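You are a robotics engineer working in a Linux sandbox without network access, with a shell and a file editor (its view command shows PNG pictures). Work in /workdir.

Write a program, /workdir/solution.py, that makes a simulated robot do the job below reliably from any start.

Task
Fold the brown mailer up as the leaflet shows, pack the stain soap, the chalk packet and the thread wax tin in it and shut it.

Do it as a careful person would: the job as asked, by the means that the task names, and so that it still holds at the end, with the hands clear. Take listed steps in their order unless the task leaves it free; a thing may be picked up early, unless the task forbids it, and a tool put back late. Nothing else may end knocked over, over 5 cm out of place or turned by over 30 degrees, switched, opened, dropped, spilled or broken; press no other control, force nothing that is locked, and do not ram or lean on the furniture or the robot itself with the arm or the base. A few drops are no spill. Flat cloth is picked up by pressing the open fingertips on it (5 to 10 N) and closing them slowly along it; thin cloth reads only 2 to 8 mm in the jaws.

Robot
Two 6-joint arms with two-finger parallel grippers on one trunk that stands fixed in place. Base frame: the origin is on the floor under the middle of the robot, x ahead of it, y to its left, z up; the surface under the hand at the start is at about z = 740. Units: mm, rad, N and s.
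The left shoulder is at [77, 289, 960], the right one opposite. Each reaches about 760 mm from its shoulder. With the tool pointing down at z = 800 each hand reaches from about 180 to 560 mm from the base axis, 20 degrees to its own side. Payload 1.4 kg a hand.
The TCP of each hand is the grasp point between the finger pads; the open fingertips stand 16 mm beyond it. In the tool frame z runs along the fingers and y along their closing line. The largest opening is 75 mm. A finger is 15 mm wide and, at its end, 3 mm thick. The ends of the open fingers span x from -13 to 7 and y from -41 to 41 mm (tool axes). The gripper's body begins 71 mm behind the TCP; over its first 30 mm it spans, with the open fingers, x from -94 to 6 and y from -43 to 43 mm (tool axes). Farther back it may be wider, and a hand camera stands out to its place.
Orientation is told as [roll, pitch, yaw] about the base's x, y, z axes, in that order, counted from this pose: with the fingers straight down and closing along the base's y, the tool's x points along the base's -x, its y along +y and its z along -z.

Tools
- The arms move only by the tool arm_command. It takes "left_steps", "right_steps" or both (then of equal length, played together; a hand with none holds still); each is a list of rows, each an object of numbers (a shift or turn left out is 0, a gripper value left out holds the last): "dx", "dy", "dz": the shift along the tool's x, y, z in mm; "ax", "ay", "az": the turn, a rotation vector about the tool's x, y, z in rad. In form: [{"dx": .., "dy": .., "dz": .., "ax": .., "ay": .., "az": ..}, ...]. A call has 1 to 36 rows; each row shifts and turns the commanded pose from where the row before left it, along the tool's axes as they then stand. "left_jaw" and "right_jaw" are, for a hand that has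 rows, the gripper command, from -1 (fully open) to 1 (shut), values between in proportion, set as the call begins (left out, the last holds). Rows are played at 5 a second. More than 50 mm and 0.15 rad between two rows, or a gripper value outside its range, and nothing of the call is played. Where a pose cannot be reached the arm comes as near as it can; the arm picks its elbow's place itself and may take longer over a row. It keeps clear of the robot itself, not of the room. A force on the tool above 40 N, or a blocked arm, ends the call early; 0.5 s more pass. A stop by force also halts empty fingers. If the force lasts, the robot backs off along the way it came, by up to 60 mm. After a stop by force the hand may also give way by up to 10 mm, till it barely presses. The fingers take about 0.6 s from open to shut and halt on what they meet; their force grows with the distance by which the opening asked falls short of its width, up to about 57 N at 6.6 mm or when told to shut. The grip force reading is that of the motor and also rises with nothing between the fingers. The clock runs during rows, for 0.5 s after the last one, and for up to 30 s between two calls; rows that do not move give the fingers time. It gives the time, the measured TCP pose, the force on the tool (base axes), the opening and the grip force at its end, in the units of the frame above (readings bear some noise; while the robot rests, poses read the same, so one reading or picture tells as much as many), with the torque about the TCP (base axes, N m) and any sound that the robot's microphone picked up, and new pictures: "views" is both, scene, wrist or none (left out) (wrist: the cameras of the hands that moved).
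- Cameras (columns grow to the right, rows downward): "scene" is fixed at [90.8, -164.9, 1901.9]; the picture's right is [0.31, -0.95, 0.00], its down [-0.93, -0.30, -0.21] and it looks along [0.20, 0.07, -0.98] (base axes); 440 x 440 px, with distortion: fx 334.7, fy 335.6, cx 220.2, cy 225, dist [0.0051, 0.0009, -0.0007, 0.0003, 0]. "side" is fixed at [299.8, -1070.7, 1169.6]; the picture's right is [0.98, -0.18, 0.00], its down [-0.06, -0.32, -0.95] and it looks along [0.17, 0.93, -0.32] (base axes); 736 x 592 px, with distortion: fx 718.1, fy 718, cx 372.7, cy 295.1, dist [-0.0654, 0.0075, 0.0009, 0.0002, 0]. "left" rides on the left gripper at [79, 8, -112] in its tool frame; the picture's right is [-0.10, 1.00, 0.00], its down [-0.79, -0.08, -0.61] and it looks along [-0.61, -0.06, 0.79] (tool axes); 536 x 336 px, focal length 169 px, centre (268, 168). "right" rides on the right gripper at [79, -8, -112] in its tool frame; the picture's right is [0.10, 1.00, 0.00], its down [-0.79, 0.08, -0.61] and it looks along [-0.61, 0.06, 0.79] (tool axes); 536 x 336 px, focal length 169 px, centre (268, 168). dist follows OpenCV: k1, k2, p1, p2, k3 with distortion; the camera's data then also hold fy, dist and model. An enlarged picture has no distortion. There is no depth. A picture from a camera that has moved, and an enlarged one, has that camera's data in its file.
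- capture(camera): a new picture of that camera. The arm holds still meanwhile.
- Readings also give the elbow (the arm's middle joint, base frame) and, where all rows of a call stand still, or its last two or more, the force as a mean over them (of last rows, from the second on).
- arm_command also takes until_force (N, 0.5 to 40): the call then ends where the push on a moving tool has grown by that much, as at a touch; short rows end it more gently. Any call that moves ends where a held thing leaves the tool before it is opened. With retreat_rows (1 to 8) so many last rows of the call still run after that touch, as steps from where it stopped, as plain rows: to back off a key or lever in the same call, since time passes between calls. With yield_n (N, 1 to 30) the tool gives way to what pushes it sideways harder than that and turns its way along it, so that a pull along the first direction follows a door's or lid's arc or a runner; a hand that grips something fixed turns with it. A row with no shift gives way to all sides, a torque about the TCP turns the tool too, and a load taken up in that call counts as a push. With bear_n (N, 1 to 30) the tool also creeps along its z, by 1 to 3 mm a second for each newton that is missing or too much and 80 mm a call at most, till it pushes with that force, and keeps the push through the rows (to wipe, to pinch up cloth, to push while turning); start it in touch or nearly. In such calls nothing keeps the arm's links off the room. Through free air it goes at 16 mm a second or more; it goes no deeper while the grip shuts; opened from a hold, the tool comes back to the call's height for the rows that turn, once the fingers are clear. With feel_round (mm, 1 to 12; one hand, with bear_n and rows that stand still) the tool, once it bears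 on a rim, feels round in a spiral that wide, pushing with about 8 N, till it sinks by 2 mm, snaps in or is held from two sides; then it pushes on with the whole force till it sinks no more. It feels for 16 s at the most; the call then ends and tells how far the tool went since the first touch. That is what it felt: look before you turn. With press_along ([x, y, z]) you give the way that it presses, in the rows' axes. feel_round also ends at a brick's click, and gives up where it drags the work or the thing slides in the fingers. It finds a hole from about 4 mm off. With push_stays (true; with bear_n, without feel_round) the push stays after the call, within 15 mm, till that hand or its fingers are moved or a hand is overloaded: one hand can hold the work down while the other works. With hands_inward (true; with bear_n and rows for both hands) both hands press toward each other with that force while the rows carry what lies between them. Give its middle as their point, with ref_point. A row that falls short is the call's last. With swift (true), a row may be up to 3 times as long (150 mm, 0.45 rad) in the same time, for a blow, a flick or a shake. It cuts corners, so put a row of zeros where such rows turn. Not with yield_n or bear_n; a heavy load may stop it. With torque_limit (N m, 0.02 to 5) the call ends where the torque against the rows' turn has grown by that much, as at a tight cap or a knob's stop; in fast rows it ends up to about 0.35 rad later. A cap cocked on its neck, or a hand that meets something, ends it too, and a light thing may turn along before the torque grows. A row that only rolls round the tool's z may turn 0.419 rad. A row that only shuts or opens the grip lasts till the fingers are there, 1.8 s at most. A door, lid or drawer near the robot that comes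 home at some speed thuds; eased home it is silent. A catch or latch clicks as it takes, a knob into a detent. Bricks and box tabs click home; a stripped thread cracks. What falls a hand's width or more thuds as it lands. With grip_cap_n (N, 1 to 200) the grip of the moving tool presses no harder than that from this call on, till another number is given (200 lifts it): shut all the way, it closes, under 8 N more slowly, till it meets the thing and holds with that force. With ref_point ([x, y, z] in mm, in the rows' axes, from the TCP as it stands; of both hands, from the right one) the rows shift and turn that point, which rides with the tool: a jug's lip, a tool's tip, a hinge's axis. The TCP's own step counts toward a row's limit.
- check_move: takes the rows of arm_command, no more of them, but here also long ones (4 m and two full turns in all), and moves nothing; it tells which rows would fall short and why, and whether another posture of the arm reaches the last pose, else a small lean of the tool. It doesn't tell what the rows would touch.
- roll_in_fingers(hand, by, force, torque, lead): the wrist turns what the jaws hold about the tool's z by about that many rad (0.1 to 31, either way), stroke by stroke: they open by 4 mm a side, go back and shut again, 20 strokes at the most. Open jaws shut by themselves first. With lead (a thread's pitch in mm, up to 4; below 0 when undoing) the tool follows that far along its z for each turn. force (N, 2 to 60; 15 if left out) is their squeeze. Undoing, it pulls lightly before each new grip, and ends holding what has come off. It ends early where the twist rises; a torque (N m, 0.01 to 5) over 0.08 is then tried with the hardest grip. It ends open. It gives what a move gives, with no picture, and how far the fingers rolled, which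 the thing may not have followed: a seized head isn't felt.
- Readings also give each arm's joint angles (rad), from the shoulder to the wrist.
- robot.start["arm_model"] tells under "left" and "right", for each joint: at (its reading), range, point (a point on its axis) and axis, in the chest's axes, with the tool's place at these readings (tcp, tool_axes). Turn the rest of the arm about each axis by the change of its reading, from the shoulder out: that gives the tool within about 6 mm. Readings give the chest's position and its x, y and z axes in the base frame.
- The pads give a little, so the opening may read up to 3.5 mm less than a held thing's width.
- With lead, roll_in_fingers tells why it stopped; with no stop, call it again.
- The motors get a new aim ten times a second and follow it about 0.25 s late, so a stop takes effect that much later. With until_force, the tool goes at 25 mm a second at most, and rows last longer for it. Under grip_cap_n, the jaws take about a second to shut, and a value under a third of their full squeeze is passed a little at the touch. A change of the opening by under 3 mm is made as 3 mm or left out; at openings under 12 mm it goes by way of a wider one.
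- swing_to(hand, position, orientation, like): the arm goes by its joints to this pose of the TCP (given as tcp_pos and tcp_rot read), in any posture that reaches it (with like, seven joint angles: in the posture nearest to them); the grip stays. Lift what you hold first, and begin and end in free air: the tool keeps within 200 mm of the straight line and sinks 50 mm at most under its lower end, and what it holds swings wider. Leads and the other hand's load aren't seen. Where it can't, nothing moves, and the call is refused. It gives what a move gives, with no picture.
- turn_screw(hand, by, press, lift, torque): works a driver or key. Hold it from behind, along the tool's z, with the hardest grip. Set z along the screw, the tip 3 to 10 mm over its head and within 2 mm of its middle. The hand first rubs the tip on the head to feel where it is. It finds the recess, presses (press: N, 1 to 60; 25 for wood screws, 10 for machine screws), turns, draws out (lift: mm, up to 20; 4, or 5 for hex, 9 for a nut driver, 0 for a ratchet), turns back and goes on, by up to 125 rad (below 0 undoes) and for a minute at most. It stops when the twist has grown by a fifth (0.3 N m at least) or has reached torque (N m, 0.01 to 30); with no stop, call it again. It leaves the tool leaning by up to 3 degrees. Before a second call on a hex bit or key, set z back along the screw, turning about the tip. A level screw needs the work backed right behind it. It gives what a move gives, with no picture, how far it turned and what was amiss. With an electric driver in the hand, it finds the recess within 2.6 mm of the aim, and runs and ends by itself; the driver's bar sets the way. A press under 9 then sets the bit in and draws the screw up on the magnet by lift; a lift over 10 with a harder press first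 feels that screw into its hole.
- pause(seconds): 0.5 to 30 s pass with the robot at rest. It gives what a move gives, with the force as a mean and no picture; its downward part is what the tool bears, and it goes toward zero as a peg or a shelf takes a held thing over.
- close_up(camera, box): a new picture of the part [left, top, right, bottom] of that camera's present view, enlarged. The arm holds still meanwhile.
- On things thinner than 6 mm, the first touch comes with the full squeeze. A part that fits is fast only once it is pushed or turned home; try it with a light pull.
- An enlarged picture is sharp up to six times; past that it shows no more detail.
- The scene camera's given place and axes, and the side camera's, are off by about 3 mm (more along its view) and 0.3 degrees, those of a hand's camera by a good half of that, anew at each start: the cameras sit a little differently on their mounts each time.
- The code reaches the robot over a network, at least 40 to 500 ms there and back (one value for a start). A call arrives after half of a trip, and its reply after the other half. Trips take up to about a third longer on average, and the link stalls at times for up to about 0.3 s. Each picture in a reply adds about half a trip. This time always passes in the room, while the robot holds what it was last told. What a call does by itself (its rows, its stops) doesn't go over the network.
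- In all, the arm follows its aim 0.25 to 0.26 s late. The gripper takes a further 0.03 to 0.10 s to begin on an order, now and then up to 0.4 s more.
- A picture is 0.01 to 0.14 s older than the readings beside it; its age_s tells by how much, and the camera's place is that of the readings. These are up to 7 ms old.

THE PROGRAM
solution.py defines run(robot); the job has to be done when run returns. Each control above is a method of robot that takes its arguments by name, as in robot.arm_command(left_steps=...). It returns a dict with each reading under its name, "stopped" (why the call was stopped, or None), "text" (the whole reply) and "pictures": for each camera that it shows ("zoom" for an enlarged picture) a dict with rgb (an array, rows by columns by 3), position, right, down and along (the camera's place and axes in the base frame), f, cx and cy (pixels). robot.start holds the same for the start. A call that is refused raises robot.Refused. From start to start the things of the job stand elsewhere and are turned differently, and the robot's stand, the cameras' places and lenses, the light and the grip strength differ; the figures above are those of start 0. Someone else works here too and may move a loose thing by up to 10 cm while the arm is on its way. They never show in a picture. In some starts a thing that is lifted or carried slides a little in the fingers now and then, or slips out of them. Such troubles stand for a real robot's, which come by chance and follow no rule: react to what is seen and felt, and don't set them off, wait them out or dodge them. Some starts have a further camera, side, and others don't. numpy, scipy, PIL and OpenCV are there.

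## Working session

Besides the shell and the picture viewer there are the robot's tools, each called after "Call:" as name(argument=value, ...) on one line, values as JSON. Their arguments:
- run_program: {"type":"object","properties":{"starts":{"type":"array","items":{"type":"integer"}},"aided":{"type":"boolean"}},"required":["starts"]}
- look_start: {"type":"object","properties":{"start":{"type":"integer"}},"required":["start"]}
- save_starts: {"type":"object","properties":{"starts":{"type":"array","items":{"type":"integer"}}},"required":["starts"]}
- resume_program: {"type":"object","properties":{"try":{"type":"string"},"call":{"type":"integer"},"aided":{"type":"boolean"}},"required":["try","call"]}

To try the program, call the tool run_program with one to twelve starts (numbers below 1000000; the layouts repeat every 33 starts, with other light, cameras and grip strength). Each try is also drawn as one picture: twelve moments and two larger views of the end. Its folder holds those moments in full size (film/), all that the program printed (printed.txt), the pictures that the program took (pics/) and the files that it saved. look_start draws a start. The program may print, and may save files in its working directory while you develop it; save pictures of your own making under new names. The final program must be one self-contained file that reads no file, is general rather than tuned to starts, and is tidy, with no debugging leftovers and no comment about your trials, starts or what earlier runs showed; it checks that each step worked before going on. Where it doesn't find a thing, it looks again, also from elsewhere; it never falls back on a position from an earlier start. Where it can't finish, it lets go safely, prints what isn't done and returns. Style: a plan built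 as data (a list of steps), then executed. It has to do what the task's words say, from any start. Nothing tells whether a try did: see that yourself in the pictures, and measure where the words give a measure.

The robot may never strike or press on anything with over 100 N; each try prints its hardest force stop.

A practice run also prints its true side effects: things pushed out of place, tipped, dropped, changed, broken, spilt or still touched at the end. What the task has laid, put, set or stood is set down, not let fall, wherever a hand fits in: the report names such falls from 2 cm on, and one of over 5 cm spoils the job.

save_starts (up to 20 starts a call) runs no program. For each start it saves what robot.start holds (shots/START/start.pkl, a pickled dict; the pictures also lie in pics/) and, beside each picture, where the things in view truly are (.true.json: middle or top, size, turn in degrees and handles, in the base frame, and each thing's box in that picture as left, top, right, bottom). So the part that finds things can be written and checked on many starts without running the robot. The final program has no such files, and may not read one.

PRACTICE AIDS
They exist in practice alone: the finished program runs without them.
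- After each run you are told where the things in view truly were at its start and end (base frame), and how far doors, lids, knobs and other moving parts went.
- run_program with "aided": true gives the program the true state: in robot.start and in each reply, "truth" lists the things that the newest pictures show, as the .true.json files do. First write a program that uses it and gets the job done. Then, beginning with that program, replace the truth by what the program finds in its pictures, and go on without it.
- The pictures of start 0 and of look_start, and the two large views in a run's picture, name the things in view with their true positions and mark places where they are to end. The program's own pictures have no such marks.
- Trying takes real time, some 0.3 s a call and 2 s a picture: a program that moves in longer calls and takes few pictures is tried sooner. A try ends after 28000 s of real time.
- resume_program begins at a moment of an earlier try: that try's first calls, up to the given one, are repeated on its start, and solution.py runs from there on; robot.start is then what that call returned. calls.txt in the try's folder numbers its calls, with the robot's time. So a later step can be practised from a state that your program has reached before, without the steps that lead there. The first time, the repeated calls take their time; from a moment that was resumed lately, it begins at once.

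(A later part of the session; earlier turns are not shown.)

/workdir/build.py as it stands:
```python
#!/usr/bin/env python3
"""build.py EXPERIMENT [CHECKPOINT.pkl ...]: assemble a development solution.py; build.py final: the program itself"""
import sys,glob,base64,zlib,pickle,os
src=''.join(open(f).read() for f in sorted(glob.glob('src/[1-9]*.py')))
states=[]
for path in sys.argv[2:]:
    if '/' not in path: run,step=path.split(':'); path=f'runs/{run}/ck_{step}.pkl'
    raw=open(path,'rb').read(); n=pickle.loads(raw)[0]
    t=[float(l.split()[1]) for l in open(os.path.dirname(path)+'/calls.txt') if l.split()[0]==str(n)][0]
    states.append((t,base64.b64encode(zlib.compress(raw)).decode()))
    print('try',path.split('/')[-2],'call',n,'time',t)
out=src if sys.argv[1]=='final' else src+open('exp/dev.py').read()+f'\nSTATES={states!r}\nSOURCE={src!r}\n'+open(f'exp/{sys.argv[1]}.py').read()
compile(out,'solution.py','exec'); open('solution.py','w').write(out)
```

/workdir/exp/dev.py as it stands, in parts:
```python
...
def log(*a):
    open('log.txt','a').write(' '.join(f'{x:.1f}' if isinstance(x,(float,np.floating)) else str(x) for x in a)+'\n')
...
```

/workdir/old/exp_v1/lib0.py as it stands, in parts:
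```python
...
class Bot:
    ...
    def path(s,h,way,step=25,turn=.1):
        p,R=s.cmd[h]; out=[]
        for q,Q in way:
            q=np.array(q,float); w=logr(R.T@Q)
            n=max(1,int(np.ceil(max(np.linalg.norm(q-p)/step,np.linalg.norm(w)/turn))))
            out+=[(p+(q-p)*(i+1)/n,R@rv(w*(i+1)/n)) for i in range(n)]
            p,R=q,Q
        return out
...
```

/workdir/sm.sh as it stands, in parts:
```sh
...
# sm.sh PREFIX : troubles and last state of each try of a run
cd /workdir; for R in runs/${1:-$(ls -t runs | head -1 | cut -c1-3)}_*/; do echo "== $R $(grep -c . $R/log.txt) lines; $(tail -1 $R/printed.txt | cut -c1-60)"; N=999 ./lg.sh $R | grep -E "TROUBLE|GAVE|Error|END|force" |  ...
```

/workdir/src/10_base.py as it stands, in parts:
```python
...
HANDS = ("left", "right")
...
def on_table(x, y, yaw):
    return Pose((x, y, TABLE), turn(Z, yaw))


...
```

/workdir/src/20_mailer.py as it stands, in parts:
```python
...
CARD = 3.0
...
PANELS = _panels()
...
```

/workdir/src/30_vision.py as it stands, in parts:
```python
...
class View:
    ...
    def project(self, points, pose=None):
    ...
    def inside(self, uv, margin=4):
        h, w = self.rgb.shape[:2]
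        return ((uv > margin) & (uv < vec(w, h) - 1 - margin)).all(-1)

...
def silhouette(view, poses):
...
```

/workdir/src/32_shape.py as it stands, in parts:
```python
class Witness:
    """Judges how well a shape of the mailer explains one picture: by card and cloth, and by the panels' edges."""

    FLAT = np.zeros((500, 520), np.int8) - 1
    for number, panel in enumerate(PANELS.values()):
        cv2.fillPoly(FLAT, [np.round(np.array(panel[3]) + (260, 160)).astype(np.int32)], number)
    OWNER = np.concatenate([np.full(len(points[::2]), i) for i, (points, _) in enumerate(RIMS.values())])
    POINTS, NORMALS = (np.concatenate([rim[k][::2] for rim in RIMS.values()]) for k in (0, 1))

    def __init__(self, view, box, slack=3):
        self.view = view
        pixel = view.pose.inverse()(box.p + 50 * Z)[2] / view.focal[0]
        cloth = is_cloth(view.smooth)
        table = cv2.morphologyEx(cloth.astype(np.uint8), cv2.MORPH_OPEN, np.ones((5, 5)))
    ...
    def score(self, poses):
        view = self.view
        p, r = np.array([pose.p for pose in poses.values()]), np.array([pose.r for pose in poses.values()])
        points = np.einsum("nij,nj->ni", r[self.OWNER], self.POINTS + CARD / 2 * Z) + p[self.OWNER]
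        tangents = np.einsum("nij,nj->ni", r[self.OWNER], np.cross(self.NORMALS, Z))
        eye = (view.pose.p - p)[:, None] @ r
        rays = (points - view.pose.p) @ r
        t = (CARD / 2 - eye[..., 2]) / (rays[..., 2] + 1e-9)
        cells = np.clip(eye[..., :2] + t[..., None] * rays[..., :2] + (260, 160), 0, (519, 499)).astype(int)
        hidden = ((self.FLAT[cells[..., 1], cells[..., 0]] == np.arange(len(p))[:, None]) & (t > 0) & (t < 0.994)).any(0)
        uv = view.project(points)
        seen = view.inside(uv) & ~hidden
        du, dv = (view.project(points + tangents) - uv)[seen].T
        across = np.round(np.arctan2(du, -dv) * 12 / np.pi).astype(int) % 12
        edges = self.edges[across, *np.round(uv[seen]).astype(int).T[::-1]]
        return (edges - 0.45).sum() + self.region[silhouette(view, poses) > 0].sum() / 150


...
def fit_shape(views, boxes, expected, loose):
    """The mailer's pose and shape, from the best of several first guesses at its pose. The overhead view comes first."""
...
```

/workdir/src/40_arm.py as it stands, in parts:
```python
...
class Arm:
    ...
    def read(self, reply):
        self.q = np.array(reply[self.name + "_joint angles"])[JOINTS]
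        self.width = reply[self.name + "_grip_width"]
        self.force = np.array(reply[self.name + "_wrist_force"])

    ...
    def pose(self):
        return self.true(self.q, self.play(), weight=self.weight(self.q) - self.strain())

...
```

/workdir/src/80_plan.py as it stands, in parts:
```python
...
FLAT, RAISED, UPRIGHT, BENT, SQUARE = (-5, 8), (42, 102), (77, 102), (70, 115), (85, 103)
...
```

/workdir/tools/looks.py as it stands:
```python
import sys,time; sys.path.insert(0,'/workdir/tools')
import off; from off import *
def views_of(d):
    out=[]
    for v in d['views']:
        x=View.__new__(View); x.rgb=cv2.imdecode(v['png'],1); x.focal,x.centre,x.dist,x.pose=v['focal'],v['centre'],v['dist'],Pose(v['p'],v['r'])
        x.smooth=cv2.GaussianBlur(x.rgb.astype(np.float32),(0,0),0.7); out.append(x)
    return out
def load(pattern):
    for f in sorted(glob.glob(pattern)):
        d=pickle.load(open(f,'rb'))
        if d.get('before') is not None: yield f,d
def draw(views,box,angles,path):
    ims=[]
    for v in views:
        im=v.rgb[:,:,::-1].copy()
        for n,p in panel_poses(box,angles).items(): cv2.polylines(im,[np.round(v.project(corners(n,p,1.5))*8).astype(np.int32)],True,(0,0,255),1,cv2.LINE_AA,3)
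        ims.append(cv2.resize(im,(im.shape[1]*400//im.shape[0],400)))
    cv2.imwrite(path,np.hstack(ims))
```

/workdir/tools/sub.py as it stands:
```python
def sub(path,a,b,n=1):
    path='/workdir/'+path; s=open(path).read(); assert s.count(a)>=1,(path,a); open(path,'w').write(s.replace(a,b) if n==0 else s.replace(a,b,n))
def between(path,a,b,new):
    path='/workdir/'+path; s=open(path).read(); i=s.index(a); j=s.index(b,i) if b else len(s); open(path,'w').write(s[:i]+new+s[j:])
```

View /workdir/v/a.png

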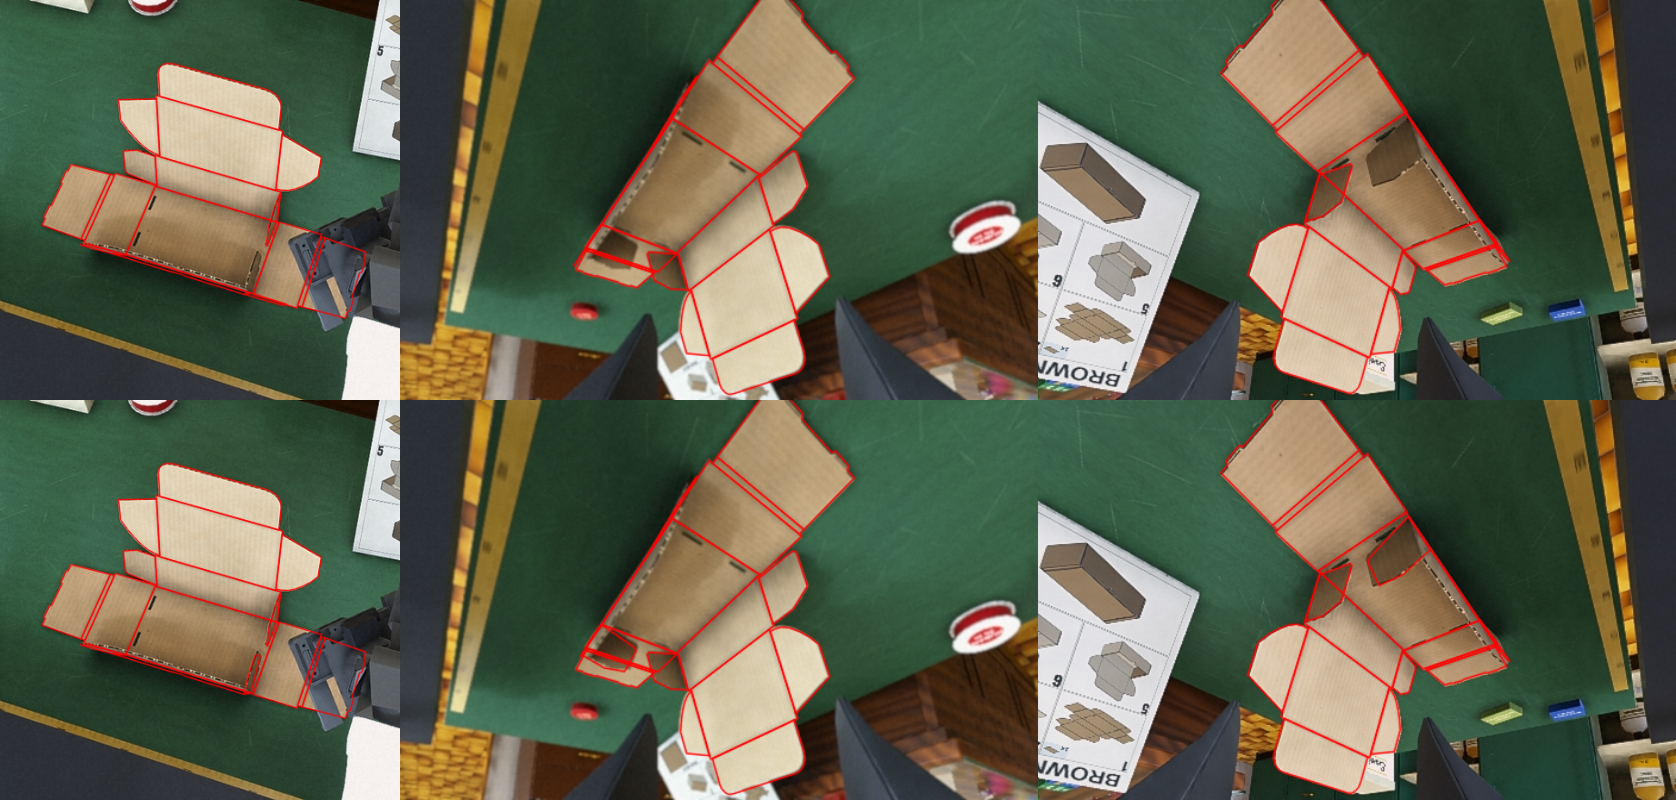

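```bash
cd /workdir; cat tools/off.py; ls tools; cat > tools/evalfit.py <<'EOF'
import sys,time,re; sys.path.insert(0,'/workdir/tools')
from looks import *
import off
from multiprocessing import Pool
cv2.setNumThreads(1)
def variant(floor,gain):
    def score(self, poses):
        view = self.view
        p, r = np.array([pose.p for pose in poses.values()]), np.array([pose.r for pose in poses.values()])
        points = np.einsum("nij,nj->ni", r[self.OWNER], self.POINTS + CARD / 2 * Z) + p[self.OWNER]
        tangents = np.einsum("nij,nj->ni", r[self.OWNER], np.cross(self.NORMALS, Z))
        eye = (view.pose.p - p)[:, None] @ r
        rays = (points - view.pose.p) @ r
        t = (CARD / 2 - eye[..., 2]) / (rays[..., 2] + 1e-9)
        cells = np.clip(eye[..., :2] + t[..., None] * rays[..., :2] + (260, 160), 0, (519, 499)).astype(int)
        hidden = ((self.FLAT[cells[..., 1], cells[..., 0]] == np.arange(len(p))[:, None]) & (t > 0) & (t < 0.994)).any(0)
        uv = view.project(points)
        seen = view.inside(uv) & ~hidden
        du, dv = (view.project(points + tangents) - uv)[seen].T
        across = np.round(np.arctan2(du, -dv) * 12 / np.pi).astype(int) % 12
        edges = self.edges[across, *np.round(uv[seen]).astype(int).T[::-1]]
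        own = rays[self.OWNER, np.arange(len(points))][seen]
        w = np.minimum(1, floor + gain * np.abs(own[:, 2]) / np.linalg.norm(own, axis=1))
        return (edges - 0.45) @ w + self.region[silhouette(view, poses) > 0].sum() / 150
    return score
VARS={'old':(1,0),'a':(0.3,4),'b':(0.1,4)}
def job(f):
    d=pickle.load(open(f,'rb')); views=views_of(d); exp=d['before'][2]; cre=d['before'][3]
    watched=[n for n in ('floor','front','back','lid') if exp[n]]; watched+=[n for n in PANELS if 'ear' in n and PANELS[n][0] in watched]
    loose=[n for n in PANELS if n in (*cre,*watched)]
    box=on_table(*d['box'][0][:2],d['box'][1]); out={}
    for k,v in VARS.items():
        Witness.score=variant(*v)
        b,s=fit_shape(views,[box],exp,loose)
        out[k]={n:(round(s[n]),round(d['angles'][n])) for n in loose if n in d['angles']}
    return f,d['tag'],out
if __name__=='__main__':
    fs=[f for pat in sys.argv[2:] for f,d in load(pat) if re.match(sys.argv[1],d['tag']) and len(d['views'])==3 and d['angles'] and d['before'][2]['right outer']<80]
    print(len(fs),flush=True); t=time.time()
    with Pool(2) as P: R=P.map(job,fs,1)
    pickle.dump(R,open('v/evalfit.pkl','wb'))
    for k in VARS:
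        E=[(abs(a-b),n,f) for f,_,o in R for n,(a,b) in o[k].items()]
        print(k,'n',len(E),'mean',np.mean([e[0] for e in E]).round(2),'>6',sum(e[0]>6 for e in E),'>10',sum(e[0]>10 for e in E),'>25',sum(e[0]>25 for e in E))
        for f,tag,o in R:
            bad={n:v for n,v in o[k].items() if abs(v[0]-v[1])>8}
            if bad: print('   ',f[5:],tag,bad)
    print(time.time()-t)
EOF
timeout 560 python3 tools/evalfit.py fold_ears 'runs/124_*/look_*.pkl' 'runs/122_start76/look_*.pkl'
```

```text
import glob,pickle,sys
for _f in sorted(glob.glob('/workdir/src/[1-9]*.py')): exec(compile(open(_f).read(),_f,'exec'))
np.set_printoptions(precision=1,suppress=True,linewidth=200)
def log(*a): print(*a)
def start(n): return pickle.load(open(f'/workdir/shots/{n}/start.pkl','rb'))
bounds.py
ck.py
col.pkl
cover.py
dry.py
ear.py
fit.py
fitcol.py
fitcol2.py
geo.py
leaf.py
looks.py
lowpath.py
maps.py
o1.py
o2.py
o3.py
o4.py
o5.py
o6.py
o7.py
o8.py
off.py
one.py
share.py
spheres.pkl
sub.py
t1.py
t_items.py
t_table.py
watch.py
50
old n 241 mean 2.76 >6 12 >10 7 >25 4
    124_start66/look_0317.pkl fold_ears_r {'front': (68, 86)}
    124_start66/look_0371.pkl fold_ears_r {'right front ear': (0, 92)}
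    124_start66/look_0376.pkl fold_ears_r {'right front ear': (1, 92)}
    124_start74/look_0340.pkl fold_ears_l {'left front ear': (-2, 29)}
    124_start79/look_0231.pkl fold_ears_r {'front': (67, 84)}
    124_start79/look_0272.pkl fold_ears_r {'front': (67, 84)}
    122_start76/look_0278.pkl fold_ears_r {'front': (72, 82), 'right front ear': (2, 82)}
a n 241 mean 1.32 >6 1 >10 1 >25 1
    124_start74/look_0340.pkl fold_ears_l {'left front ear': (-2, 29)}
b n 241 mean 1.3 >6 2 >10 1 >25 0
    124_start77/look_0340.pkl fold_ears_r {'front': (71, 82), 'right front ear': (-2, 8)}
250.29398107528687
```

```bash
cd /workdir; python3 - <<'EOF'
s=open('tools/evalfit.py').read()
s=s.replace("VARS={'old':(1,0),'a':(0.3,4),'b':(0.1,4)}","VARS={'old':(1,0),'a':(0.25,4)}")
s=s.replace("""    watched=[n for n in ('floor','front','back','lid') if exp[n]];""","""    lat=[h for h in HANDS if exp[h+' outer']>80]; exp=dict(exp)
    locked=[f"{h} {n}" for h in lat for n in ("top","inner","front ear","back ear")]
    for h in lat: exp.update(dict.fromkeys((*locked,f"{h} outer","front","back"),90),floor=0)
    watched=[n for n in (('lid',) if lat else ('floor','front','back','lid')) if exp[n]];""")
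s=s.replace("if n in (*cre,*watched)]","if n in (*cre,*watched) and n not in locked]")
s=s.replace(" and d['before'][2]['right outer']<80]","]")
open('tools/evalfit.py','w').write(s)
EOF
timeout 575 python3 tools/evalfit.py 'crease|fold_front|fold_back|roll|fold_wing|shut' 'runs/124_*/look_*.pkl'
```

```text
144
old n 626 mean 4.82 >6 79 >10 61 >25 29
    124_start66/look_0520.pkl roll_side_r {'right top': (64, 90), 'right inner': (109, 89)}
    124_start68/look_0393.pkl roll_side_r {'right front ear': (78, 90), 'right top': (28, 90), 'right inner': (33, 90)}
    124_start68/look_0445.pkl roll_side_l {'left top': (72, 90), 'left inner': (108, 90)}
    124_start69/look_0391.pkl roll_side_r {'right top': (44, 26), 'right inner': (44, 60)}
    124_start69/look_0430.pkl roll_side_r {'right top': (40, 26), 'right inner': (46, 60)}
    124_start69/look_0469.pkl roll_side_r {'right top': (40, 26), 'right inner': (46, 60)}
    124_start69/look_0508.pkl roll_side_r {'right top': (40, 26), 'right inner': (48, 60)}
    124_start69/look_0565.pkl roll_side_r {'right top': (40, 26), 'right inner': (46, 60)}
    124_start70/look_0462.pkl roll_side_r {'right top': (31, 90), 'right inner': (29, 89)}
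    124_start71/look_0487.pkl roll_side_l {'left top': (-2, 16), 'left inner': (12, 0)}
    124_start71/look_0533.pkl roll_side_l {'left front ear': (78, 90), 'left top': (117, 91), 'left inner': (68, 89)}
    124_start72/look_0406.pkl roll_side_r {'right top': (117, 92), 'right inner': (68, 87)}
    124_start72/look_0458.pkl roll_side_l {'left top': (120, 90), 'left inner': (60, 89)}
    124_start73/look_0443.pkl roll_side_r {'right top': (120, 90), 'right inner': (58, 89)}
    124_start73/look_0500.pkl roll_side_l {'left top': (19, 90), 'left inner': (42, 89)}
    124_start74/look_0430.pkl roll_side_r {'right top': (62, 90), 'right inner': (111, 89)}
    124_start74/look_0482.pkl roll_side_l {'left top': (102, 90)}
    124_start75/look_0448.pkl roll_side_r {'right front ear': (108, 90), 'right top': (22, 88), 'right inner': (111, 91)}
    124_start75/look_0538.pkl roll_side_l {'left inner': (83, 92)}
    124_start77/look_0472.pkl roll_side_r {'left front ear': (-2, 93), 'right top': (20, 39), 'right inner': (34, 8)}
    124_start77/look_0518.pkl roll_side_r {'right top': (60, 89), 'right inner': (114, 91)}
    124_start77/look_0572.pkl roll_side_l {'left front ear': (6, 89)}
    124_start77/look_0632.pkl roll_side_l {'left top': (75, 88), 'left inner': (111, 91)}
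    124_start78/look_0502.pkl roll_side_r {'front': (60, 86), 'left front ear': (-10, 93), 'right top': (46, 28)}
    124_start78/look_0581.pkl roll_side_r {'front': (70, 82), 'left front ear': (-8, 93), 'right front ear': (34, 88)}
    124_start78/look_0620.pkl roll_side_r {'floor': (10, 0), 'front': (56, 86), 'back': (84, 74), 'left front ear': (-10, 93), 'right front ear': (34, 88), 'right top': (106, 28), 'right inner': (-2, 62)}
    124_start79/look_0414.pkl roll_side_r {'right top': (6, 90), 'right inner': (48, 89)}
    124_start79/look_0466.pkl roll_side_l {'left top': (66, 90), 'left inner': (115, 90)}
a n 626 mean 4.67 >6 71 >10 56 >25 31
    124_start66/look_0520.pkl roll_side_r {'right top': (99, 90), 'right inner': (80, 89)}
    124_start68/look_0445.pkl roll_side_l {'left top': (71, 90), 'left inner': (106, 90)}
    124_start69/look_0430.pkl roll_side_r {'right top': (51, 26), 'right inner': (35, 60)}
    124_start69/look_0469.pkl roll_side_r {'right top': (49, 26), 'right inner': (38, 60)}
    124_start69/look_0508.pkl roll_side_r {'right top': (48, 26), 'right inner': (40, 60)}
    124_start69/look_0565.pkl roll_side_r {'right top': (49, 26), 'right inner': (36, 60)}
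    124_start70/look_0415.pkl roll_side_r {'right top': (20, 52), 'right inner': (56, 19)}
    124_start70/look_0462.pkl roll_side_r {'right top': (80, 90), 'right inner': (98, 89)}
    124_start71/look_0461.pkl roll_side_r {'right inner': (62, 88)}
    124_start71/look_0487.pkl roll_side_l {'left top': (-2, 16), 'left inner': (12, 0)}
    124_start71/look_0533.pkl roll_side_l {'left front ear': (78, 90), 'left top': (102, 91)}
    124_start72/look_0406.pkl roll_side_r {'right top': (119, 92), 'right inner': (60, 87)}
    124_start72/look_0458.pkl roll_side_l {'left top': (120, 90), 'left inner': (58, 89)}
    124_start73/look_0443.pkl roll_side_r {'right top': (120, 90), 'right inner': (55, 89)}
    124_start74/look_0430.pkl roll_side_r {'right inner': (62, 89)}
    124_start74/look_0482.pkl roll_side_l {'left top': (102, 90)}
    124_start75/look_0448.pkl roll_side_r {'right top': (60, 88), 'right inner': (111, 91)}
    124_start75/look_0538.pkl roll_side_l {'left top': (18, 87), 'left inner': (44, 92)}
    124_start77/look_0472.pkl roll_side_r {'left front ear': (-2, 93), 'right front ear': (61, 90)}
    124_start77/look_0518.pkl roll_side_r {'right top': (6, 89), 'right inner': (47, 91)}
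    124_start77/look_0572.pkl roll_side_l {'left front ear': (6, 89), 'left top': (63, 53), 'left inner': (51, 62)}
    124_start77/look_0632.pkl roll_side_l {'left top': (74, 88), 'left inner': (111, 91)}
    124_start78/look_0502.pkl roll_side_r {'front': (64, 86), 'left front ear': (-10, 93), 'right front ear': (22, 88), 'right top': (54, 28), 'right inner': (46, 62)}
    124_start78/look_0581.pkl roll_side_r {'front': (68, 82), 'left front ear': (-6, 93), 'right front ear': (35, 88), 'right top': (54, 28), 'right inner': (42, 62)}
    124_start78/look_0620.pkl roll_side_r {'floor': (10, 0), 'front': (56, 86), 'back': (84, 74), 'left front ear': (-10, 93), 'right front ear': (35, 88), 'right top': (86, 28), 'right inner': (22, 62)}
    124_start79/look_0414.pkl roll_side_r {'right top': (7, 90), 'right inner': (50, 89)}
    124_start79/look_0466.pkl roll_side_l {'left top': (74, 90), 'left inner': (108, 90)}
379.98575019836426
```

```bash
cd /workdir; python3 - <<'EOF'
import sys; sys.path.insert(0,'tools')
from sub import sub
sub('src/32_shape.py','''        return (edges - 0.45).sum() + self.region''','''        own = rays[self.OWNER, np.arange(len(points))][seen]
        weights = np.minimum(1, 0.25 + 4 * np.abs(own[:, 2]) / np.linalg.norm(own, axis=1))
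        return (edges - 0.45) @ weights + self.region''')
sub('src/32_shape.py','''    """Judges how well a shape of the mailer explains one picture: by card and cloth, and by the panels' edges."""
''','''    """Judges how well a shape of the mailer explains one picture: by card and cloth, and by the panels' edges.

    The edges of a panel that is seen edge-on fall on one line, so they count for less.
    """
''')
EOF
grep -h "TROUBLE" runs/1[12]*/log.txt | grep -v INJECTED | sed -E 's/^\[[0-9]+\] //; s/@.*//; s/<run_path>.//' | sed -E 's/[0-9]+/N/g' | sort | uniq -c | sort -rn | head -40
echo; ls runs/124_start66 | grep -v -E "^(s[0-9]|look_|ck_)"; grep -il "someone\|moved by" runs/*/printed.txt runs/*/calls.txt 2>/dev/null | head
python3 - <<'EOF'
import re,glob
for f in sorted(glob.glob('/workdir/runs/1[12]*/log.txt')):
    prev=None
    for l in open(f):
        m=re.match(r'\[(\d+)\] (\S+): .*box (-?\d+) (-?\d+) (-?\d+)',l)
        if m:
            cur=(m[2],*map(int,m.groups()[2:]))
            if prev and cur[0].startswith(('calib','clear','pack','fold_wing','roll','shut','fold_front','crease_back','fold_back')) and max(abs(cur[1]-prev[1]),abs(cur[2]-prev[2]))>18: print(f[14:28],m[1],prev,cur)
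            prev=cur
EOF
```

```text
     19 TROUBLE in fold_ears_l : Failed: the left front ear stands at N degrees 
     12 TROUBLE in roll_side_r : Failed: the right side flap has jammed between the fingers 
     11 TROUBLE in fold_ears_r : Failed: the right front ear stands at N degrees 
      9 TROUBLE in roll_side_r : Failed: the right side wall does not fold shut 
      7 TROUBLE in pack_tin : Failed: the thread wax tin is not between the fingers 
      6 TROUBLE in pack_tin : Failed: the mailer is not to be seen 
      5 TROUBLE in clear_table : Failed: the thread wax tin is not to be seen 
      5 TROUBLE in clear_table : Failed: the chalk packet is not between the fingers 
      3 TROUBLE in shut_lid_r : Failed: the lid stands at N degrees and the tuck stands at N degrees 
      3 TROUBLE in shut_lid_r : Failed: the front wall is not between the fingers 
      3 TROUBLE in roll_side_r : Failed: the right hand has come to the end of its reach 
      3 TROUBLE in roll_side_r : Failed: an arm was stopped in row N (right hand): the force on the tool passed its limit at N N (the readings are from after the stop) 
      3 TROUBLE in roll_side_l : Failed: the left hand has come to the end of its reach 
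      3 TROUBLE in pack_soap : Failed: the stain soap is not between the fingers 
      3 TROUBLE in crease_back : Failed: an arm was stopped in row N (right hand): the force on the tool passed its limit at N N (the readings are from after the stop) 
      3 TROUBLE in crease_back : Failed: an arm was stopped in row N (left hand): the force on the tool passed its limit at N N (the readings are from after the stop) 
      3 TROUBLE in clear_table : Failed: the thread wax tin is not between the fingers 
      3 TROUBLE in clear_table : Failed: the stain soap is not between the fingers 
      2 TROUBLE in slide_blank : Failed: an arm was stopped in row N (right hand): the force on the tool passed its limit at N N (the readings are from after the stop) 
      2 TROUBLE in slide_blank : Failed: an arm was stopped in row N (left hand): the force on the tool passed its limit at N N (the readings are from after the stop) 
      2 TROUBLE in roll_side_l : Failed: an arm was stopped in row N (left hand): the force on the tool passed its limit at N N (the readings are from after the stop) 
      2 TROUBLE in pack_packet : Failed: the chalk packet is not to be seen 
      1 TROUBLE in shut_lid_r : Failed: the mailer's front wall is out of reach 
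      1 TROUBLE in roll_side_r : Failed: the right side wall's tabs have not clicked home 
      1 TROUBLE in roll_side_r : Failed: the front wall is not between the fingers 
      1 TROUBLE in roll_side_l : Failed: the left side wall does not fold shut 
      1 TROUBLE in pack_packet : Failed: the chalk packet is not between the fingers 
      1 TROUBLE in open_lid_l : Failed: the lid stands at N degrees 
      1 TROUBLE in fold_front : Failed: the front stands at N degrees 
      1 TROUBLE in clear_table : Failed: the stain soap does not get to a free place 
      1 TROUBLE in clear_table : Failed: an arm was stopped in row N (left hand): the force on the tool passed its limit at N N (the readings are from after the stop) 

calls.txt
film
film.png
log.txt
pics
printed.txt
solution.py
111_start0/log 149 ('calibrate_r_5', 406, 37, -32) ('crease_back', 421, 59, -32)
111_start0/log 477 ('roll_side_r', 407, -18, -88) ('roll_side_r', 388, -6, -90)
111_start11/lo 116 ('calibrate_r_5', 408, -11, -31) ('crease_back', 423, 12, -31)
111_start13/lo 121 ('calibrate_r_5', 413, -23, -30) ('crease_back', 427, -2, -29)
111_start13/lo 422 ('trouble', 393, 2, -88) ('roll_side_r', 357, -7, -94)
111_start13/lo 566 ('roll_side_r', 418, 3, -86) ('roll_side_r', 393, -6, -90)
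111_start2/log 124 ('calibrate_r_5', 415, -30, -27) ('crease_back', 428, -8, -26)
111_start3/log 120 ('calibrate_r_5', 417, -14, -29) ('crease_back', 431, 9, -29)
111_start5/log 159 ('calibrate_r_5', 415, 53, -30) ('crease_back', 430, 76, -30)
111_start5/log 563 ('roll_side_r', 416, -3, -88) ('roll_side_r', 420, -26, -88)
111_start5/log 576 ('roll_side_r', 420, -26, -88) ('roll_side_l', 395, -4, -90)
111_start7/log 155 ('calibrate_r_5', 421, -12, -29) ('crease_back', 434, 9, -29)
111_start9/log 147 ('calibrate_r_5', 425, -22, -30) ('crease_back', 439, 0, -29)
111_start9/log 754 ('fold_wing_l', 402, 3, -86) ('shut_lid_r', 472, -3, -86)
111_start9/log 774 ('shut_lid_r', 472, -3, -86) ('shut_lid_r', 411, -4, -89)
111_start9/log 822 ('shut_lid_r', 411, -4, -89) ('shut_lid_r', 484, 1, -87)
113_start13/lo 377 ('trouble', 396, 2, -85) ('roll_side_r', 393, 48, -99)
113_start13/lo 392 ('roll_side_r', 393, 48, -99) ('roll_side_r', 389, -3, -90)
117_start9/log 788 ('shut_lid1812', 449, -2, -91) ('shut_lid1812', 469, 0, -88)
118_start0/log 171 ('hold', 450, 109, -29) ('crease_back', 425, 62, -29)
118_start10/lo 152 ('hold', 452, 56, -31) ('crease_back', 425, 10, -31)
118_start12/lo 165 ('hold', 453, 69, -30) ('crease_back', 426, 22, -30)
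118_start13/lo 142 ('hold', 454, 42, -29) ('crease_back', 428, -5, -29)
118_start14/lo 125 ('hold', 464, 88, -28) ('crease_back', 439, 41, -28)
118_start15/lo 164 ('hold', 469, 41, -28) ('crease_back', 445, -6, -28)
118_start16/lo 171 ('hold', 459, 113, -32) ('crease_back', 431, 67, -31)
118_start17/lo 150 ('hold', 461, 44, -29) ('crease_back', 436, -2, -29)
118_start18/lo 135 ('hold', 450, 131, -32) ('crease_back', 422, 85, -32)
118_start19/lo 133 ('hold', 454, 81, -32) ('crease_back', 426, 36, -32)
118_start5/log 203 ('hold', 460, 120, -30) ('crease_back', 434, 74, -30)
118_start9/log 150 ('hold', 466, 45, -26) ('crease_back', 442, -3, -26)
119_start0/log 176 ('hold', 450, 106, -32) ('crease_back', 421, 60, -32)
119_start12/lo 144 ('hold', 453, 70, -30) ('crease_back', 426, 25, -30)
119_start15/lo 145 ('hold', 467, 40, -28) ('crease_back', 443, -7, -28)
119_start19/lo 104 ('hold', 452, 83, -33) ('crease_back', 424, 38, -33)
120_start33/lo 169 ('hold', 448, 112, -31) ('crease_back', 421, 67, -31)
120_start35/lo 150 ('hold', 448, 37, -26) ('crease_back', 425, -11, -26)
120_start36/lo 151 ('hold', 457, 62, -29) ('crease_back', 431, 16, -29)
120_start37/lo 151 ('hold', 449, 49, -26) ('crease_back', 426, 2, -26)
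120_start39/lo 115 ('hold', 456, 49, -29) ('crease_back', 430, 3, -29)
120_start40/lo 179 ('hold', 453, 44, -29) ('crease_back', 427, -2, -29)
120_start41/lo 159 ('hold', 451, 47, -31) ('crease_back', 425, 2, -31)
120_start43/lo 133 ('hold', 450, 47, -30) ('crease_back', 424, 2, -30)
120_start44/lo 145 ('hold', 452, 51, -30) ('crease_back', 426, 5, -30)
120_start45/lo 141 ('hold', 459, 72, -30) ('crease_back', 433, 26, -30)
120_start46/lo 142 ('hold', 454, 53, -28) ('crease_back', 430, 7, -28)
122_start34/lo 184 ('hold', 462, 89, -33) ('crease_back', 434, 44, -33)
122_start38/lo 159 ('hold', 454, 116, -31) ('crease_back', 427, 71, -31)
122_start42/lo 150 ('hold', 460, 45, -28) ('crease_back', 436, -2, -27)
122_start42/lo 684 ('fold_wing_l', 370, 3, -89) ('shut_lid_r', 390, -2, -90)
122_start47/lo 130 ('trouble', 456, 65, -28) ('crease_back', 466, 107, -10)
122_start47/lo 145 ('hold', 478, 175, -10) ('crease_back', 469, 121, -10)
122_start47/lo 181 ('crease_front', 462, 93, -8) ('fold_front', 425, 25, -29)
122_start48/lo 143 ('hold', 459, 49, -27) ('crease_back', 435, 1, -27)
122_start49/lo 142 ('trouble', 437, 94, -30) ('crease_back', 442, 122, -13)
122_start49/lo 157 ('hold', 458, 188, -13) ('crease_back', 446, 136, -13)
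122_start49/lo 193 ('crease_front', 436, 107, -13) ('fold_front', 415, 53, -28)
122_start50/lo 163 ('hold', 461, 43, -31) ('crease_back', 434, -2, -31)
122_start51/lo 143 ('hold', 451, 138, -30) ('crease_back', 424, 93, -30)
122_start51/lo 717 ('fold_wing_l', 364, 3, -94) ('shut_lid_r', 384, -1, -91)
122_start52/lo 138 ('crease_back', 441, 63, -17) ('crease_back', 427, 23, -27)
122_start52/lo 158 ('hold', 465, 94, -27) ('crease_back', 442, 46, -26)
122_start67/lo 193 ('hold', 461, 94, -31) ('crease_back', 434, 48, -31)
122_start7/log 178 ('hold', 461, 59, -31) ('crease_back', 434, 13, -31)
122_start76/lo 133 ('hold', 456, 54, -30) ('crease_back', 430, 9, -30)
123_start47/lo 141 ('tip', 465, 82, -28) ('crease_back', 440, 35, -28)
124_start66/lo 186 ('crease_back', 404, 46, -32) ('crease_back', 419, 68, -31)
124_start66/lo 261 ('trouble', 404, 44, -31) ('fold_back', 372, -11, -19)
124_start66/lo 279 ('fold_back', 372, -11, -19) ('fold_back', 410, 38, -30)
124_start68/lo 141 ('calibrate_r_5', 415, -28, -26) ('crease_back', 429, -5, -26)
124_start69/lo 151 ('crease_back', 419, -12, -31) ('crease_back', 434, 10, -31)
124_start69/lo 212 ('trouble', 419, -13, -30) ('fold_back', 394, -48, -22)
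124_start69/lo 526 ('roll_side_r', 418, 17, -83) ('roll_side_r', 396, 8, -89)
124_start70/lo 143 ('calibrate_r_5', 425, -38, -27) ('crease_back', 439, -15, -26)
124_start71/lo 183 ('calibrate_r_5', 409, 47, -32) ('crease_back', 424, 69, -31)
124_start71/lo 405 ('roll_side_r', 411, -14, -94) ('roll_side_r', 388, 5, -90)
124_start72/lo 117 ('calibrate_r_5', 429, -14, -30) ('crease_back', 443, 8, -30)
124_start73/lo 198 ('calibrate_r_5', 417, -2, -32) ('crease_back', 433, 19, -32)
124_start74/lo 139 ('calibrate_r_5', 406, -23, -30) ('crease_back', 420, 0, -30)
124_start75/lo 149 ('calibrate_r_5', 420, -27, -29) ('crease_back', 435, -4, -28)
124_start77/lo 198 ('calibrate_r_5', 414, -11, -32) ('crease_back', 429, 12, -31)
124_start77/lo 572 ('trouble', 405, 9, -88) ('roll_side_l', 372, 25, -80)
124_start77/lo 590 ('roll_side_l', 372, 25, -80) ('roll_side_l', 397, 4, -91)
124_start78/lo 141 ('calibrate_r_5', 415, 9, -31) ('crease_back', 430, 32, -30)
124_start78/lo 194 ('crease_front', 398, -42, -25) ('fold_front', 418, -4, -29)
124_start78/lo 285 ('trouble', 420, -4, -29) ('fold_back', 399, -36, -24)
124_start78/lo 463 ('trouble', 411, 8, -86) ('roll_side_r', 381, 6, -96)
124_start79/lo 151 ('calibrate_r_5', 420, -30, -28) ('crease_back', 433, -8, -28)
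```

```bash
cd /workdir; python3 build.py t2
```

```text
(no output)
```

Call:
run_program(starts=[69,78,79,80,81,82,83,84,85,99,100,106], aided=true)

```text
start 69: the program ran to its end; ended at 2522 s after 1174 calls; force stops 0; side effects: none; picture: runs/126_start69/film.png
truly, at the start (base frame, mm): brown mailer middle [394.0, -89.0, 741.0], turned -73.0 degrees; stain soap middle [460.0, 206.0, 749.0], turned 148.0 degrees; brown mailer inside top [398.0, -87.0, 743.0], turned -73.0 degrees; chalk packet middle [447.0, 302.0, 748.0], turned -146.0 degrees; thread wax tin middle [330.0, -350.0, 748.0], turned 95.0 degrees; brown mailer front wall middle [302.0, -116.0, 741.0], turned to 0.0 degrees (shut 90.0, open 0.0); brown mailer left front ear middle [267.0, 7.0, 741.0], turned to -0.0 degrees (shut 90.0, open 0.0); brown mailer left inner wall middle [333.0, 116.0, 741.0], turned to 0.0 degrees (shut 90.0, open 0.0); brown mailer left wall top middle [343.0, 80.0, 741.0], turned to 0.0 degrees (shut 90.0, open 0.0); brown mailer left outer wall middle [354.0, 44.0, 741.0], turned to 0.0 degrees (shut 90.0, open 0.0); brown mailer right front ear middle [340.0, -238.0, 741.0], turned to -0.0 degrees (shut 90.0, open 0.0); brown mailer right outer wall middle [433.0, -221.0, 741.0], turned to 0.0 degrees (shut 90.0, open 0.0); brown mailer back wall middle [486.0, -61.0, 741.0], turned to -0.0 degrees (shut 90.0, open 0.0); brown mailer left back ear middle [448.0, 61.0, 741.0], turned to 0.0 degrees (shut 90.0, open 0.0); brown mailer right wall top middle [444.0, -257.0, 741.0], turned to 0.0 degrees (shut 90.0, open 0.0); brown mailer right back ear middle [521.0, -184.0, 741.0], turned to 0.0 degrees (shut 90.0, open 0.0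)
truly, at the end (base frame, mm): brown mailer middle [392.0, 17.0, 741.0], turned -88.0 degrees; stain soap middle [519.0, 385.0, 749.0], turned -170.0 degrees; brown mailer inside top [396.0, 17.0, 743.0], turned -88.0 degrees; chalk packet middle [394.0, 400.0, 748.0], turned -165.0 degrees; thread wax tin middle [330.0, -350.0, 748.0], turned 95.0 degrees; brown mailer left front ear middle [354.0, 115.0, 776.0], turned to 92.1 degrees (shut 90.0, open 0.0); brown mailer front wall middle [329.0, 15.0, 776.0], turned to 87.9 degrees (shut 90.0, open 0.0); brown mailer left lid wing middle [448.0, 137.0, 871.0], turned to 0.0 degrees (shut 90.0, open 0.0); brown mailer left back ear middle [422.0, 121.0, 774.0], turned to 84.6 degrees (shut 90.0, open 0.0); brown mailer right lid wing middle [454.0, -99.0, 871.0], turned to 0.0 degrees (shut 90.0, open 0.0); brown mailer lid middle [451.0, 19.0, 870.0], turned to -0.1 degrees (shut 90.0, open 0.0); brown mailer left outer wall middle [388.0, 155.0, 742.0], turned to 0.4 degrees (shut 90.0, open 0.0); brown mailer right wall top middle [395.0, -83.0, 811.0], turned to 88.8 degrees (shut 90.0, open 0.0); brown mailer left wall top middle [387.0, 193.0, 742.0], turned to 0.1 degrees (shut 90.0, open 0.0); brown mailer tuck flap middle [450.0, 19.0, 961.0], turned to 0.0 degrees (shut 90.0, open 0.0); brown mailer right front ear middle [360.0, -84.0, 776.0], turned to 89.5 degrees (shut 90.0, open 0.0)
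truly, parts that move: brown mailer front wall turns from 90 (shut) to 0 (open) degrees: 0 at the start, 0 to 142.1 on the way, 87.9 at the end; brown mailer left front ear turns from 90 (shut) to 0 (open) degrees: -0 at the start, -14.8 to 156.8 on the way, 92.1 at the end; brown mailer left inner wall turns from 90 (shut) to 0 (open) degrees: 0 at the start, -0.1 to 0.4 on the way, 0.2 at the end; brown mailer left wall top turns from 90 (shut) to 0 (open) degrees: 0 at the start, 0 to 1.2 on the way, 0.1 at the end; brown mailer left outer wall turns from 90 (shut) to 0 (open) degrees: 0 at the start, -1.3 to 2.1 on the way, 0.4 at the end; brown mailer right front ear turns from 90 (shut) to 0 (open) degrees: -0 at the start, -14.8 to 152.4 on the way, 89.5 at the end; brown mailer right outer wall turns from 90 (shut) to 0 (open) degrees: 0 at the start, -1 to 90.7 on the way, 89.6 at the end; brown mailer back wall turns from 90 (shut) to 0 (open) degrees: -0 at the start, -0.1 to 145.7 on the way, 91 at the end
Trouble at 'crease the back wall': INJECTED.
Trouble at 'fold the back wall up': INJECTED.
Trouble at 'fold the right ears in': the right front ear stands at 70 degrees.
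Trouble at 'fold the left ears in': the left front ear stands at 76 degrees.
Trouble at 'roll the right side wall in': INJECTED.
Trouble at 'roll the right side wall in': the right side wall's tabs have not clicked home.
Trouble at 'roll the right side wall in': the right side wall's tabs have not clicked home.
Trouble at 'roll the right side wall in': the right side wall's tabs have not clicked home.
Trouble at 'roll the right side wall in': the right side wall's tabs have not clicked home.
Trouble at 'roll the right side wall in': the right side wall's tabs have not clicked home.

start 78: the program ran to its end; ended at 1616 s after 832 calls; force stops 1, the hardest at 40 N; side effects: none; picture: runs/126_start78/film.png
truly, at the start (base frame, mm): brown mailer middle [311.0, -117.0, 741.0], turned -88.0 degrees; stain soap middle [429.0, 141.0, 749.0], turned 67.0 degrees; brown mailer inside top [315.0, -116.0, 743.0], turned -88.0 degrees; chalk packet middle [594.0, 304.0, 748.0], turned -32.0 degrees; thread wax tin middle [523.0, -338.0, 748.0], turned -7.0 degrees; brown mailer left inner wall middle [302.0, 96.0, 741.0], turned to 0.0 degrees (shut 90.0, open 0.0); brown mailer right outer wall middle [317.0, -255.0, 741.0], turned to 0.0 degrees (shut 90.0, open 0.0); brown mailer left wall top middle [304.0, 59.0, 741.0], turned to 0.0 degrees (shut 90.0, open 0.0); brown mailer right wall top middle [319.0, -292.0, 741.0], turned to 0.0 degrees (shut 90.0, open 0.0); brown mailer left outer wall middle [306.0, 21.0, 741.0], turned to 0.0 degrees (shut 90.0, open 0.0); brown mailer right back ear middle [411.0, -240.0, 741.0], turned to 0.0 degrees (shut 90.0, open 0.0); brown mailer right front ear middle [222.0, -248.0, 741.0],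 turned to -0.0 degrees (shut 90.0, open 0.0); brown mailer left back ear middle [401.0, 15.0, 741.0], turned to 0.0 degrees (shut 90.0, open 0.0); brown mailer right inner wall middle [320.0, -330.0, 741.0], turned to 0.0 degrees (shut 90.0, open 0.0); brown mailer back wall middle [407.0, -113.0, 741.0], turned to -0.0 degrees (shut 90.0, open 0.0); brown mailer front wall middle [216.0, -121.0, 741.0], turned to 0.0 degrees (shut 90.0, open 0.0)
truly, at the end (base frame, mm): brown mailer middle [392.0, -1.0, 741.0], turned -85.0 degrees; stain soap middle [385.0, 57.0, 752.0], turned -178.0 degrees; brown mailer inside top [396.0, -1.0, 743.0], turned -85.0 degrees; chalk packet middle [370.0, -1.0, 751.0], turned 5.0 degrees; thread wax tin middle [416.0, -54.0, 751.0], turned 1.0 degrees; brown mailer left wall top middle [384.0, 99.0, 810.0], turned to 90.7 degrees (shut 90.0, open 0.0); brown mailer right wall top middle [400.0, -101.0, 811.0], turned to 88.2 degrees (shut 90.0, open 0.0); brown mailer left front ear middle [350.0, 96.0, 775.0], turned to 89.8 degrees (shut 90.0, open 0.0); brown mailer right front ear middle [366.0, -104.0, 775.0], turned to 89.5 degrees (shut 90.0, open 0.0); brown mailer left outer wall middle [384.0, 102.0, 776.0], turned to 89.6 degrees (shut 90.0, open 0.0); brown mailer left lid wing middle [386.0, 90.0, 782.0], turned to 90.4 degrees (shut 90.0, open 0.0); brown mailer left inner wall middle [385.0, 95.0, 776.0], turned to 88.7 degrees (shut 90.0, open 0.0); brown mailer right outer wall middle [401.0, -104.0, 776.0], turned to 89.6 degrees (shut 90.0, open 0.0); brown mailer right lid wing middle [401.0, -92.0, 782.0], turned to 91.4 degrees (shut 90.0, open 0.0); brown mailer right inner wall middle [400.0, -97.0,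 777.0], turned to 91.2 degrees (shut 90.0, open 0.0); brown mailer left back ear middle [418.0, 101.0, 774.0], turned to 90.0 degrees (shut 90.0, open 0.0)
truly, parts that move: brown mailer left inner wall turns from 90 (shut) to 0 (open) degrees: 0 at the start, -0.2 to 107.7 on the way, 88.7 at the end; brown mailer right outer wall turns from 90 (shut) to 0 (open) degrees: 0 at the start, -0.9 to 90.4 on the way, 89.6 at the end; brown mailer left wall top turns from 90 (shut) to 0 (open) degrees: 0 at the start, -0.3 to 99.3 on the way, 90.7 at the end; brown mailer right wall top turns from 90 (shut) to 0 (open) degrees: 0 at the start, -0.6 to 96.3 on the way, 88.2 at the end; brown mailer left outer wall turns from 90 (shut) to 0 (open) degrees: 0 at the start, -0.1 to 90.4 on the way, 89.6 at the end; brown mailer right back ear turns from 90 (shut) to 0 (open) degrees: 0 at the start, -23.8 to 153.2 on the way, 89.6 at the end; brown mailer right front ear turns from 90 (shut) to 0 (open) degrees: -0 at the start, -16.4 to 132.8 on the way, 89.5 at the end; brown mailer left back ear turns from 90 (shut) to 0 (open) degrees: 0 at the start, -23.8 to 161.2 on the way, 90 at the end
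Trouble at 'slide the blank within reach': an arm was stopped in row 11 (left hand): the force on the tool passed its limit at 40 N (the readings are from after the stop).
Trouble at 'crease the front wall': INJECTED.
Trouble at 'fold the front wall up': INJECTED.
Trouble at 'fold the back wall up': INJECTED.
Trouble at 'fold the left ears in': the left front ear stands at 76 degrees.
Trouble at 'pack the chalk packet': the chalk packet is not between the fingers.
Trouble at 'fold the tuck and shut the lid': INJECTED.

start 79: the program ran to its end; ended at 1350 s after 774 calls; force stops 0; side effects: none; picture: runs/126_start79/film.png
truly, at the start (base frame, mm): brown mailer middle [575.0, 57.0, 741.0], turned 74.0 degrees; stain soap middle [492.0, 430.0, 749.0], turned -114.0 degrees; brown mailer inside top [571.0, 59.0, 743.0], turned 74.0 degrees; chalk packet middle [411.0, 336.0, 748.0], turned 73.0 degrees; thread wax tin middle [502.0, -341.0, 748.0], turned -134.0 degrees; brown mailer left lid wing middle [359.0, -3.0, 741.0], turned to 0.0 degrees (shut 90.0, open 0.0); brown mailer left back ear middle [448.0, -39.0, 741.0], turned to 0.0 degrees (shut 90.0, open 0.0); brown mailer left inner wall middle [515.0, -147.0, 741.0], turned to 0.0 degrees (shut 90.0, open 0.0); brown mailer left wall top middle [526.0, -111.0, 741.0], turned to 0.0 degrees (shut 90.0, open 0.0); brown mailer left outer wall middle [536.0, -75.0, 741.0], turned to 0.0 degrees (shut 90.0, open 0.0); brown mailer tuck flap middle [305.0, 136.0, 741.0], turned to -0.0 degrees (shut 90.0, open 0.0); brown mailer right lid wing middle [424.0, 224.0, 741.0], turned to 0.0 degrees (shut 90.0, open 0.0); brown mailer lid middle [392.0, 110.0, 741.0], turned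 to -0.0 degrees (shut 90.0, open 0.0); brown mailer back wall middle [482.0, 84.0, 741.0], turned to -0.0 degrees (shut 90.0, open 0.0); brown mailer right back ear middle [519.0, 206.0, 741.0], turned to 0.0 degrees (shut 90.0, open 0.0); brown mailer left front ear middle [630.0, -91.0, 741.0], turned to -0.0 degrees (shut 90.0, open 0.0)
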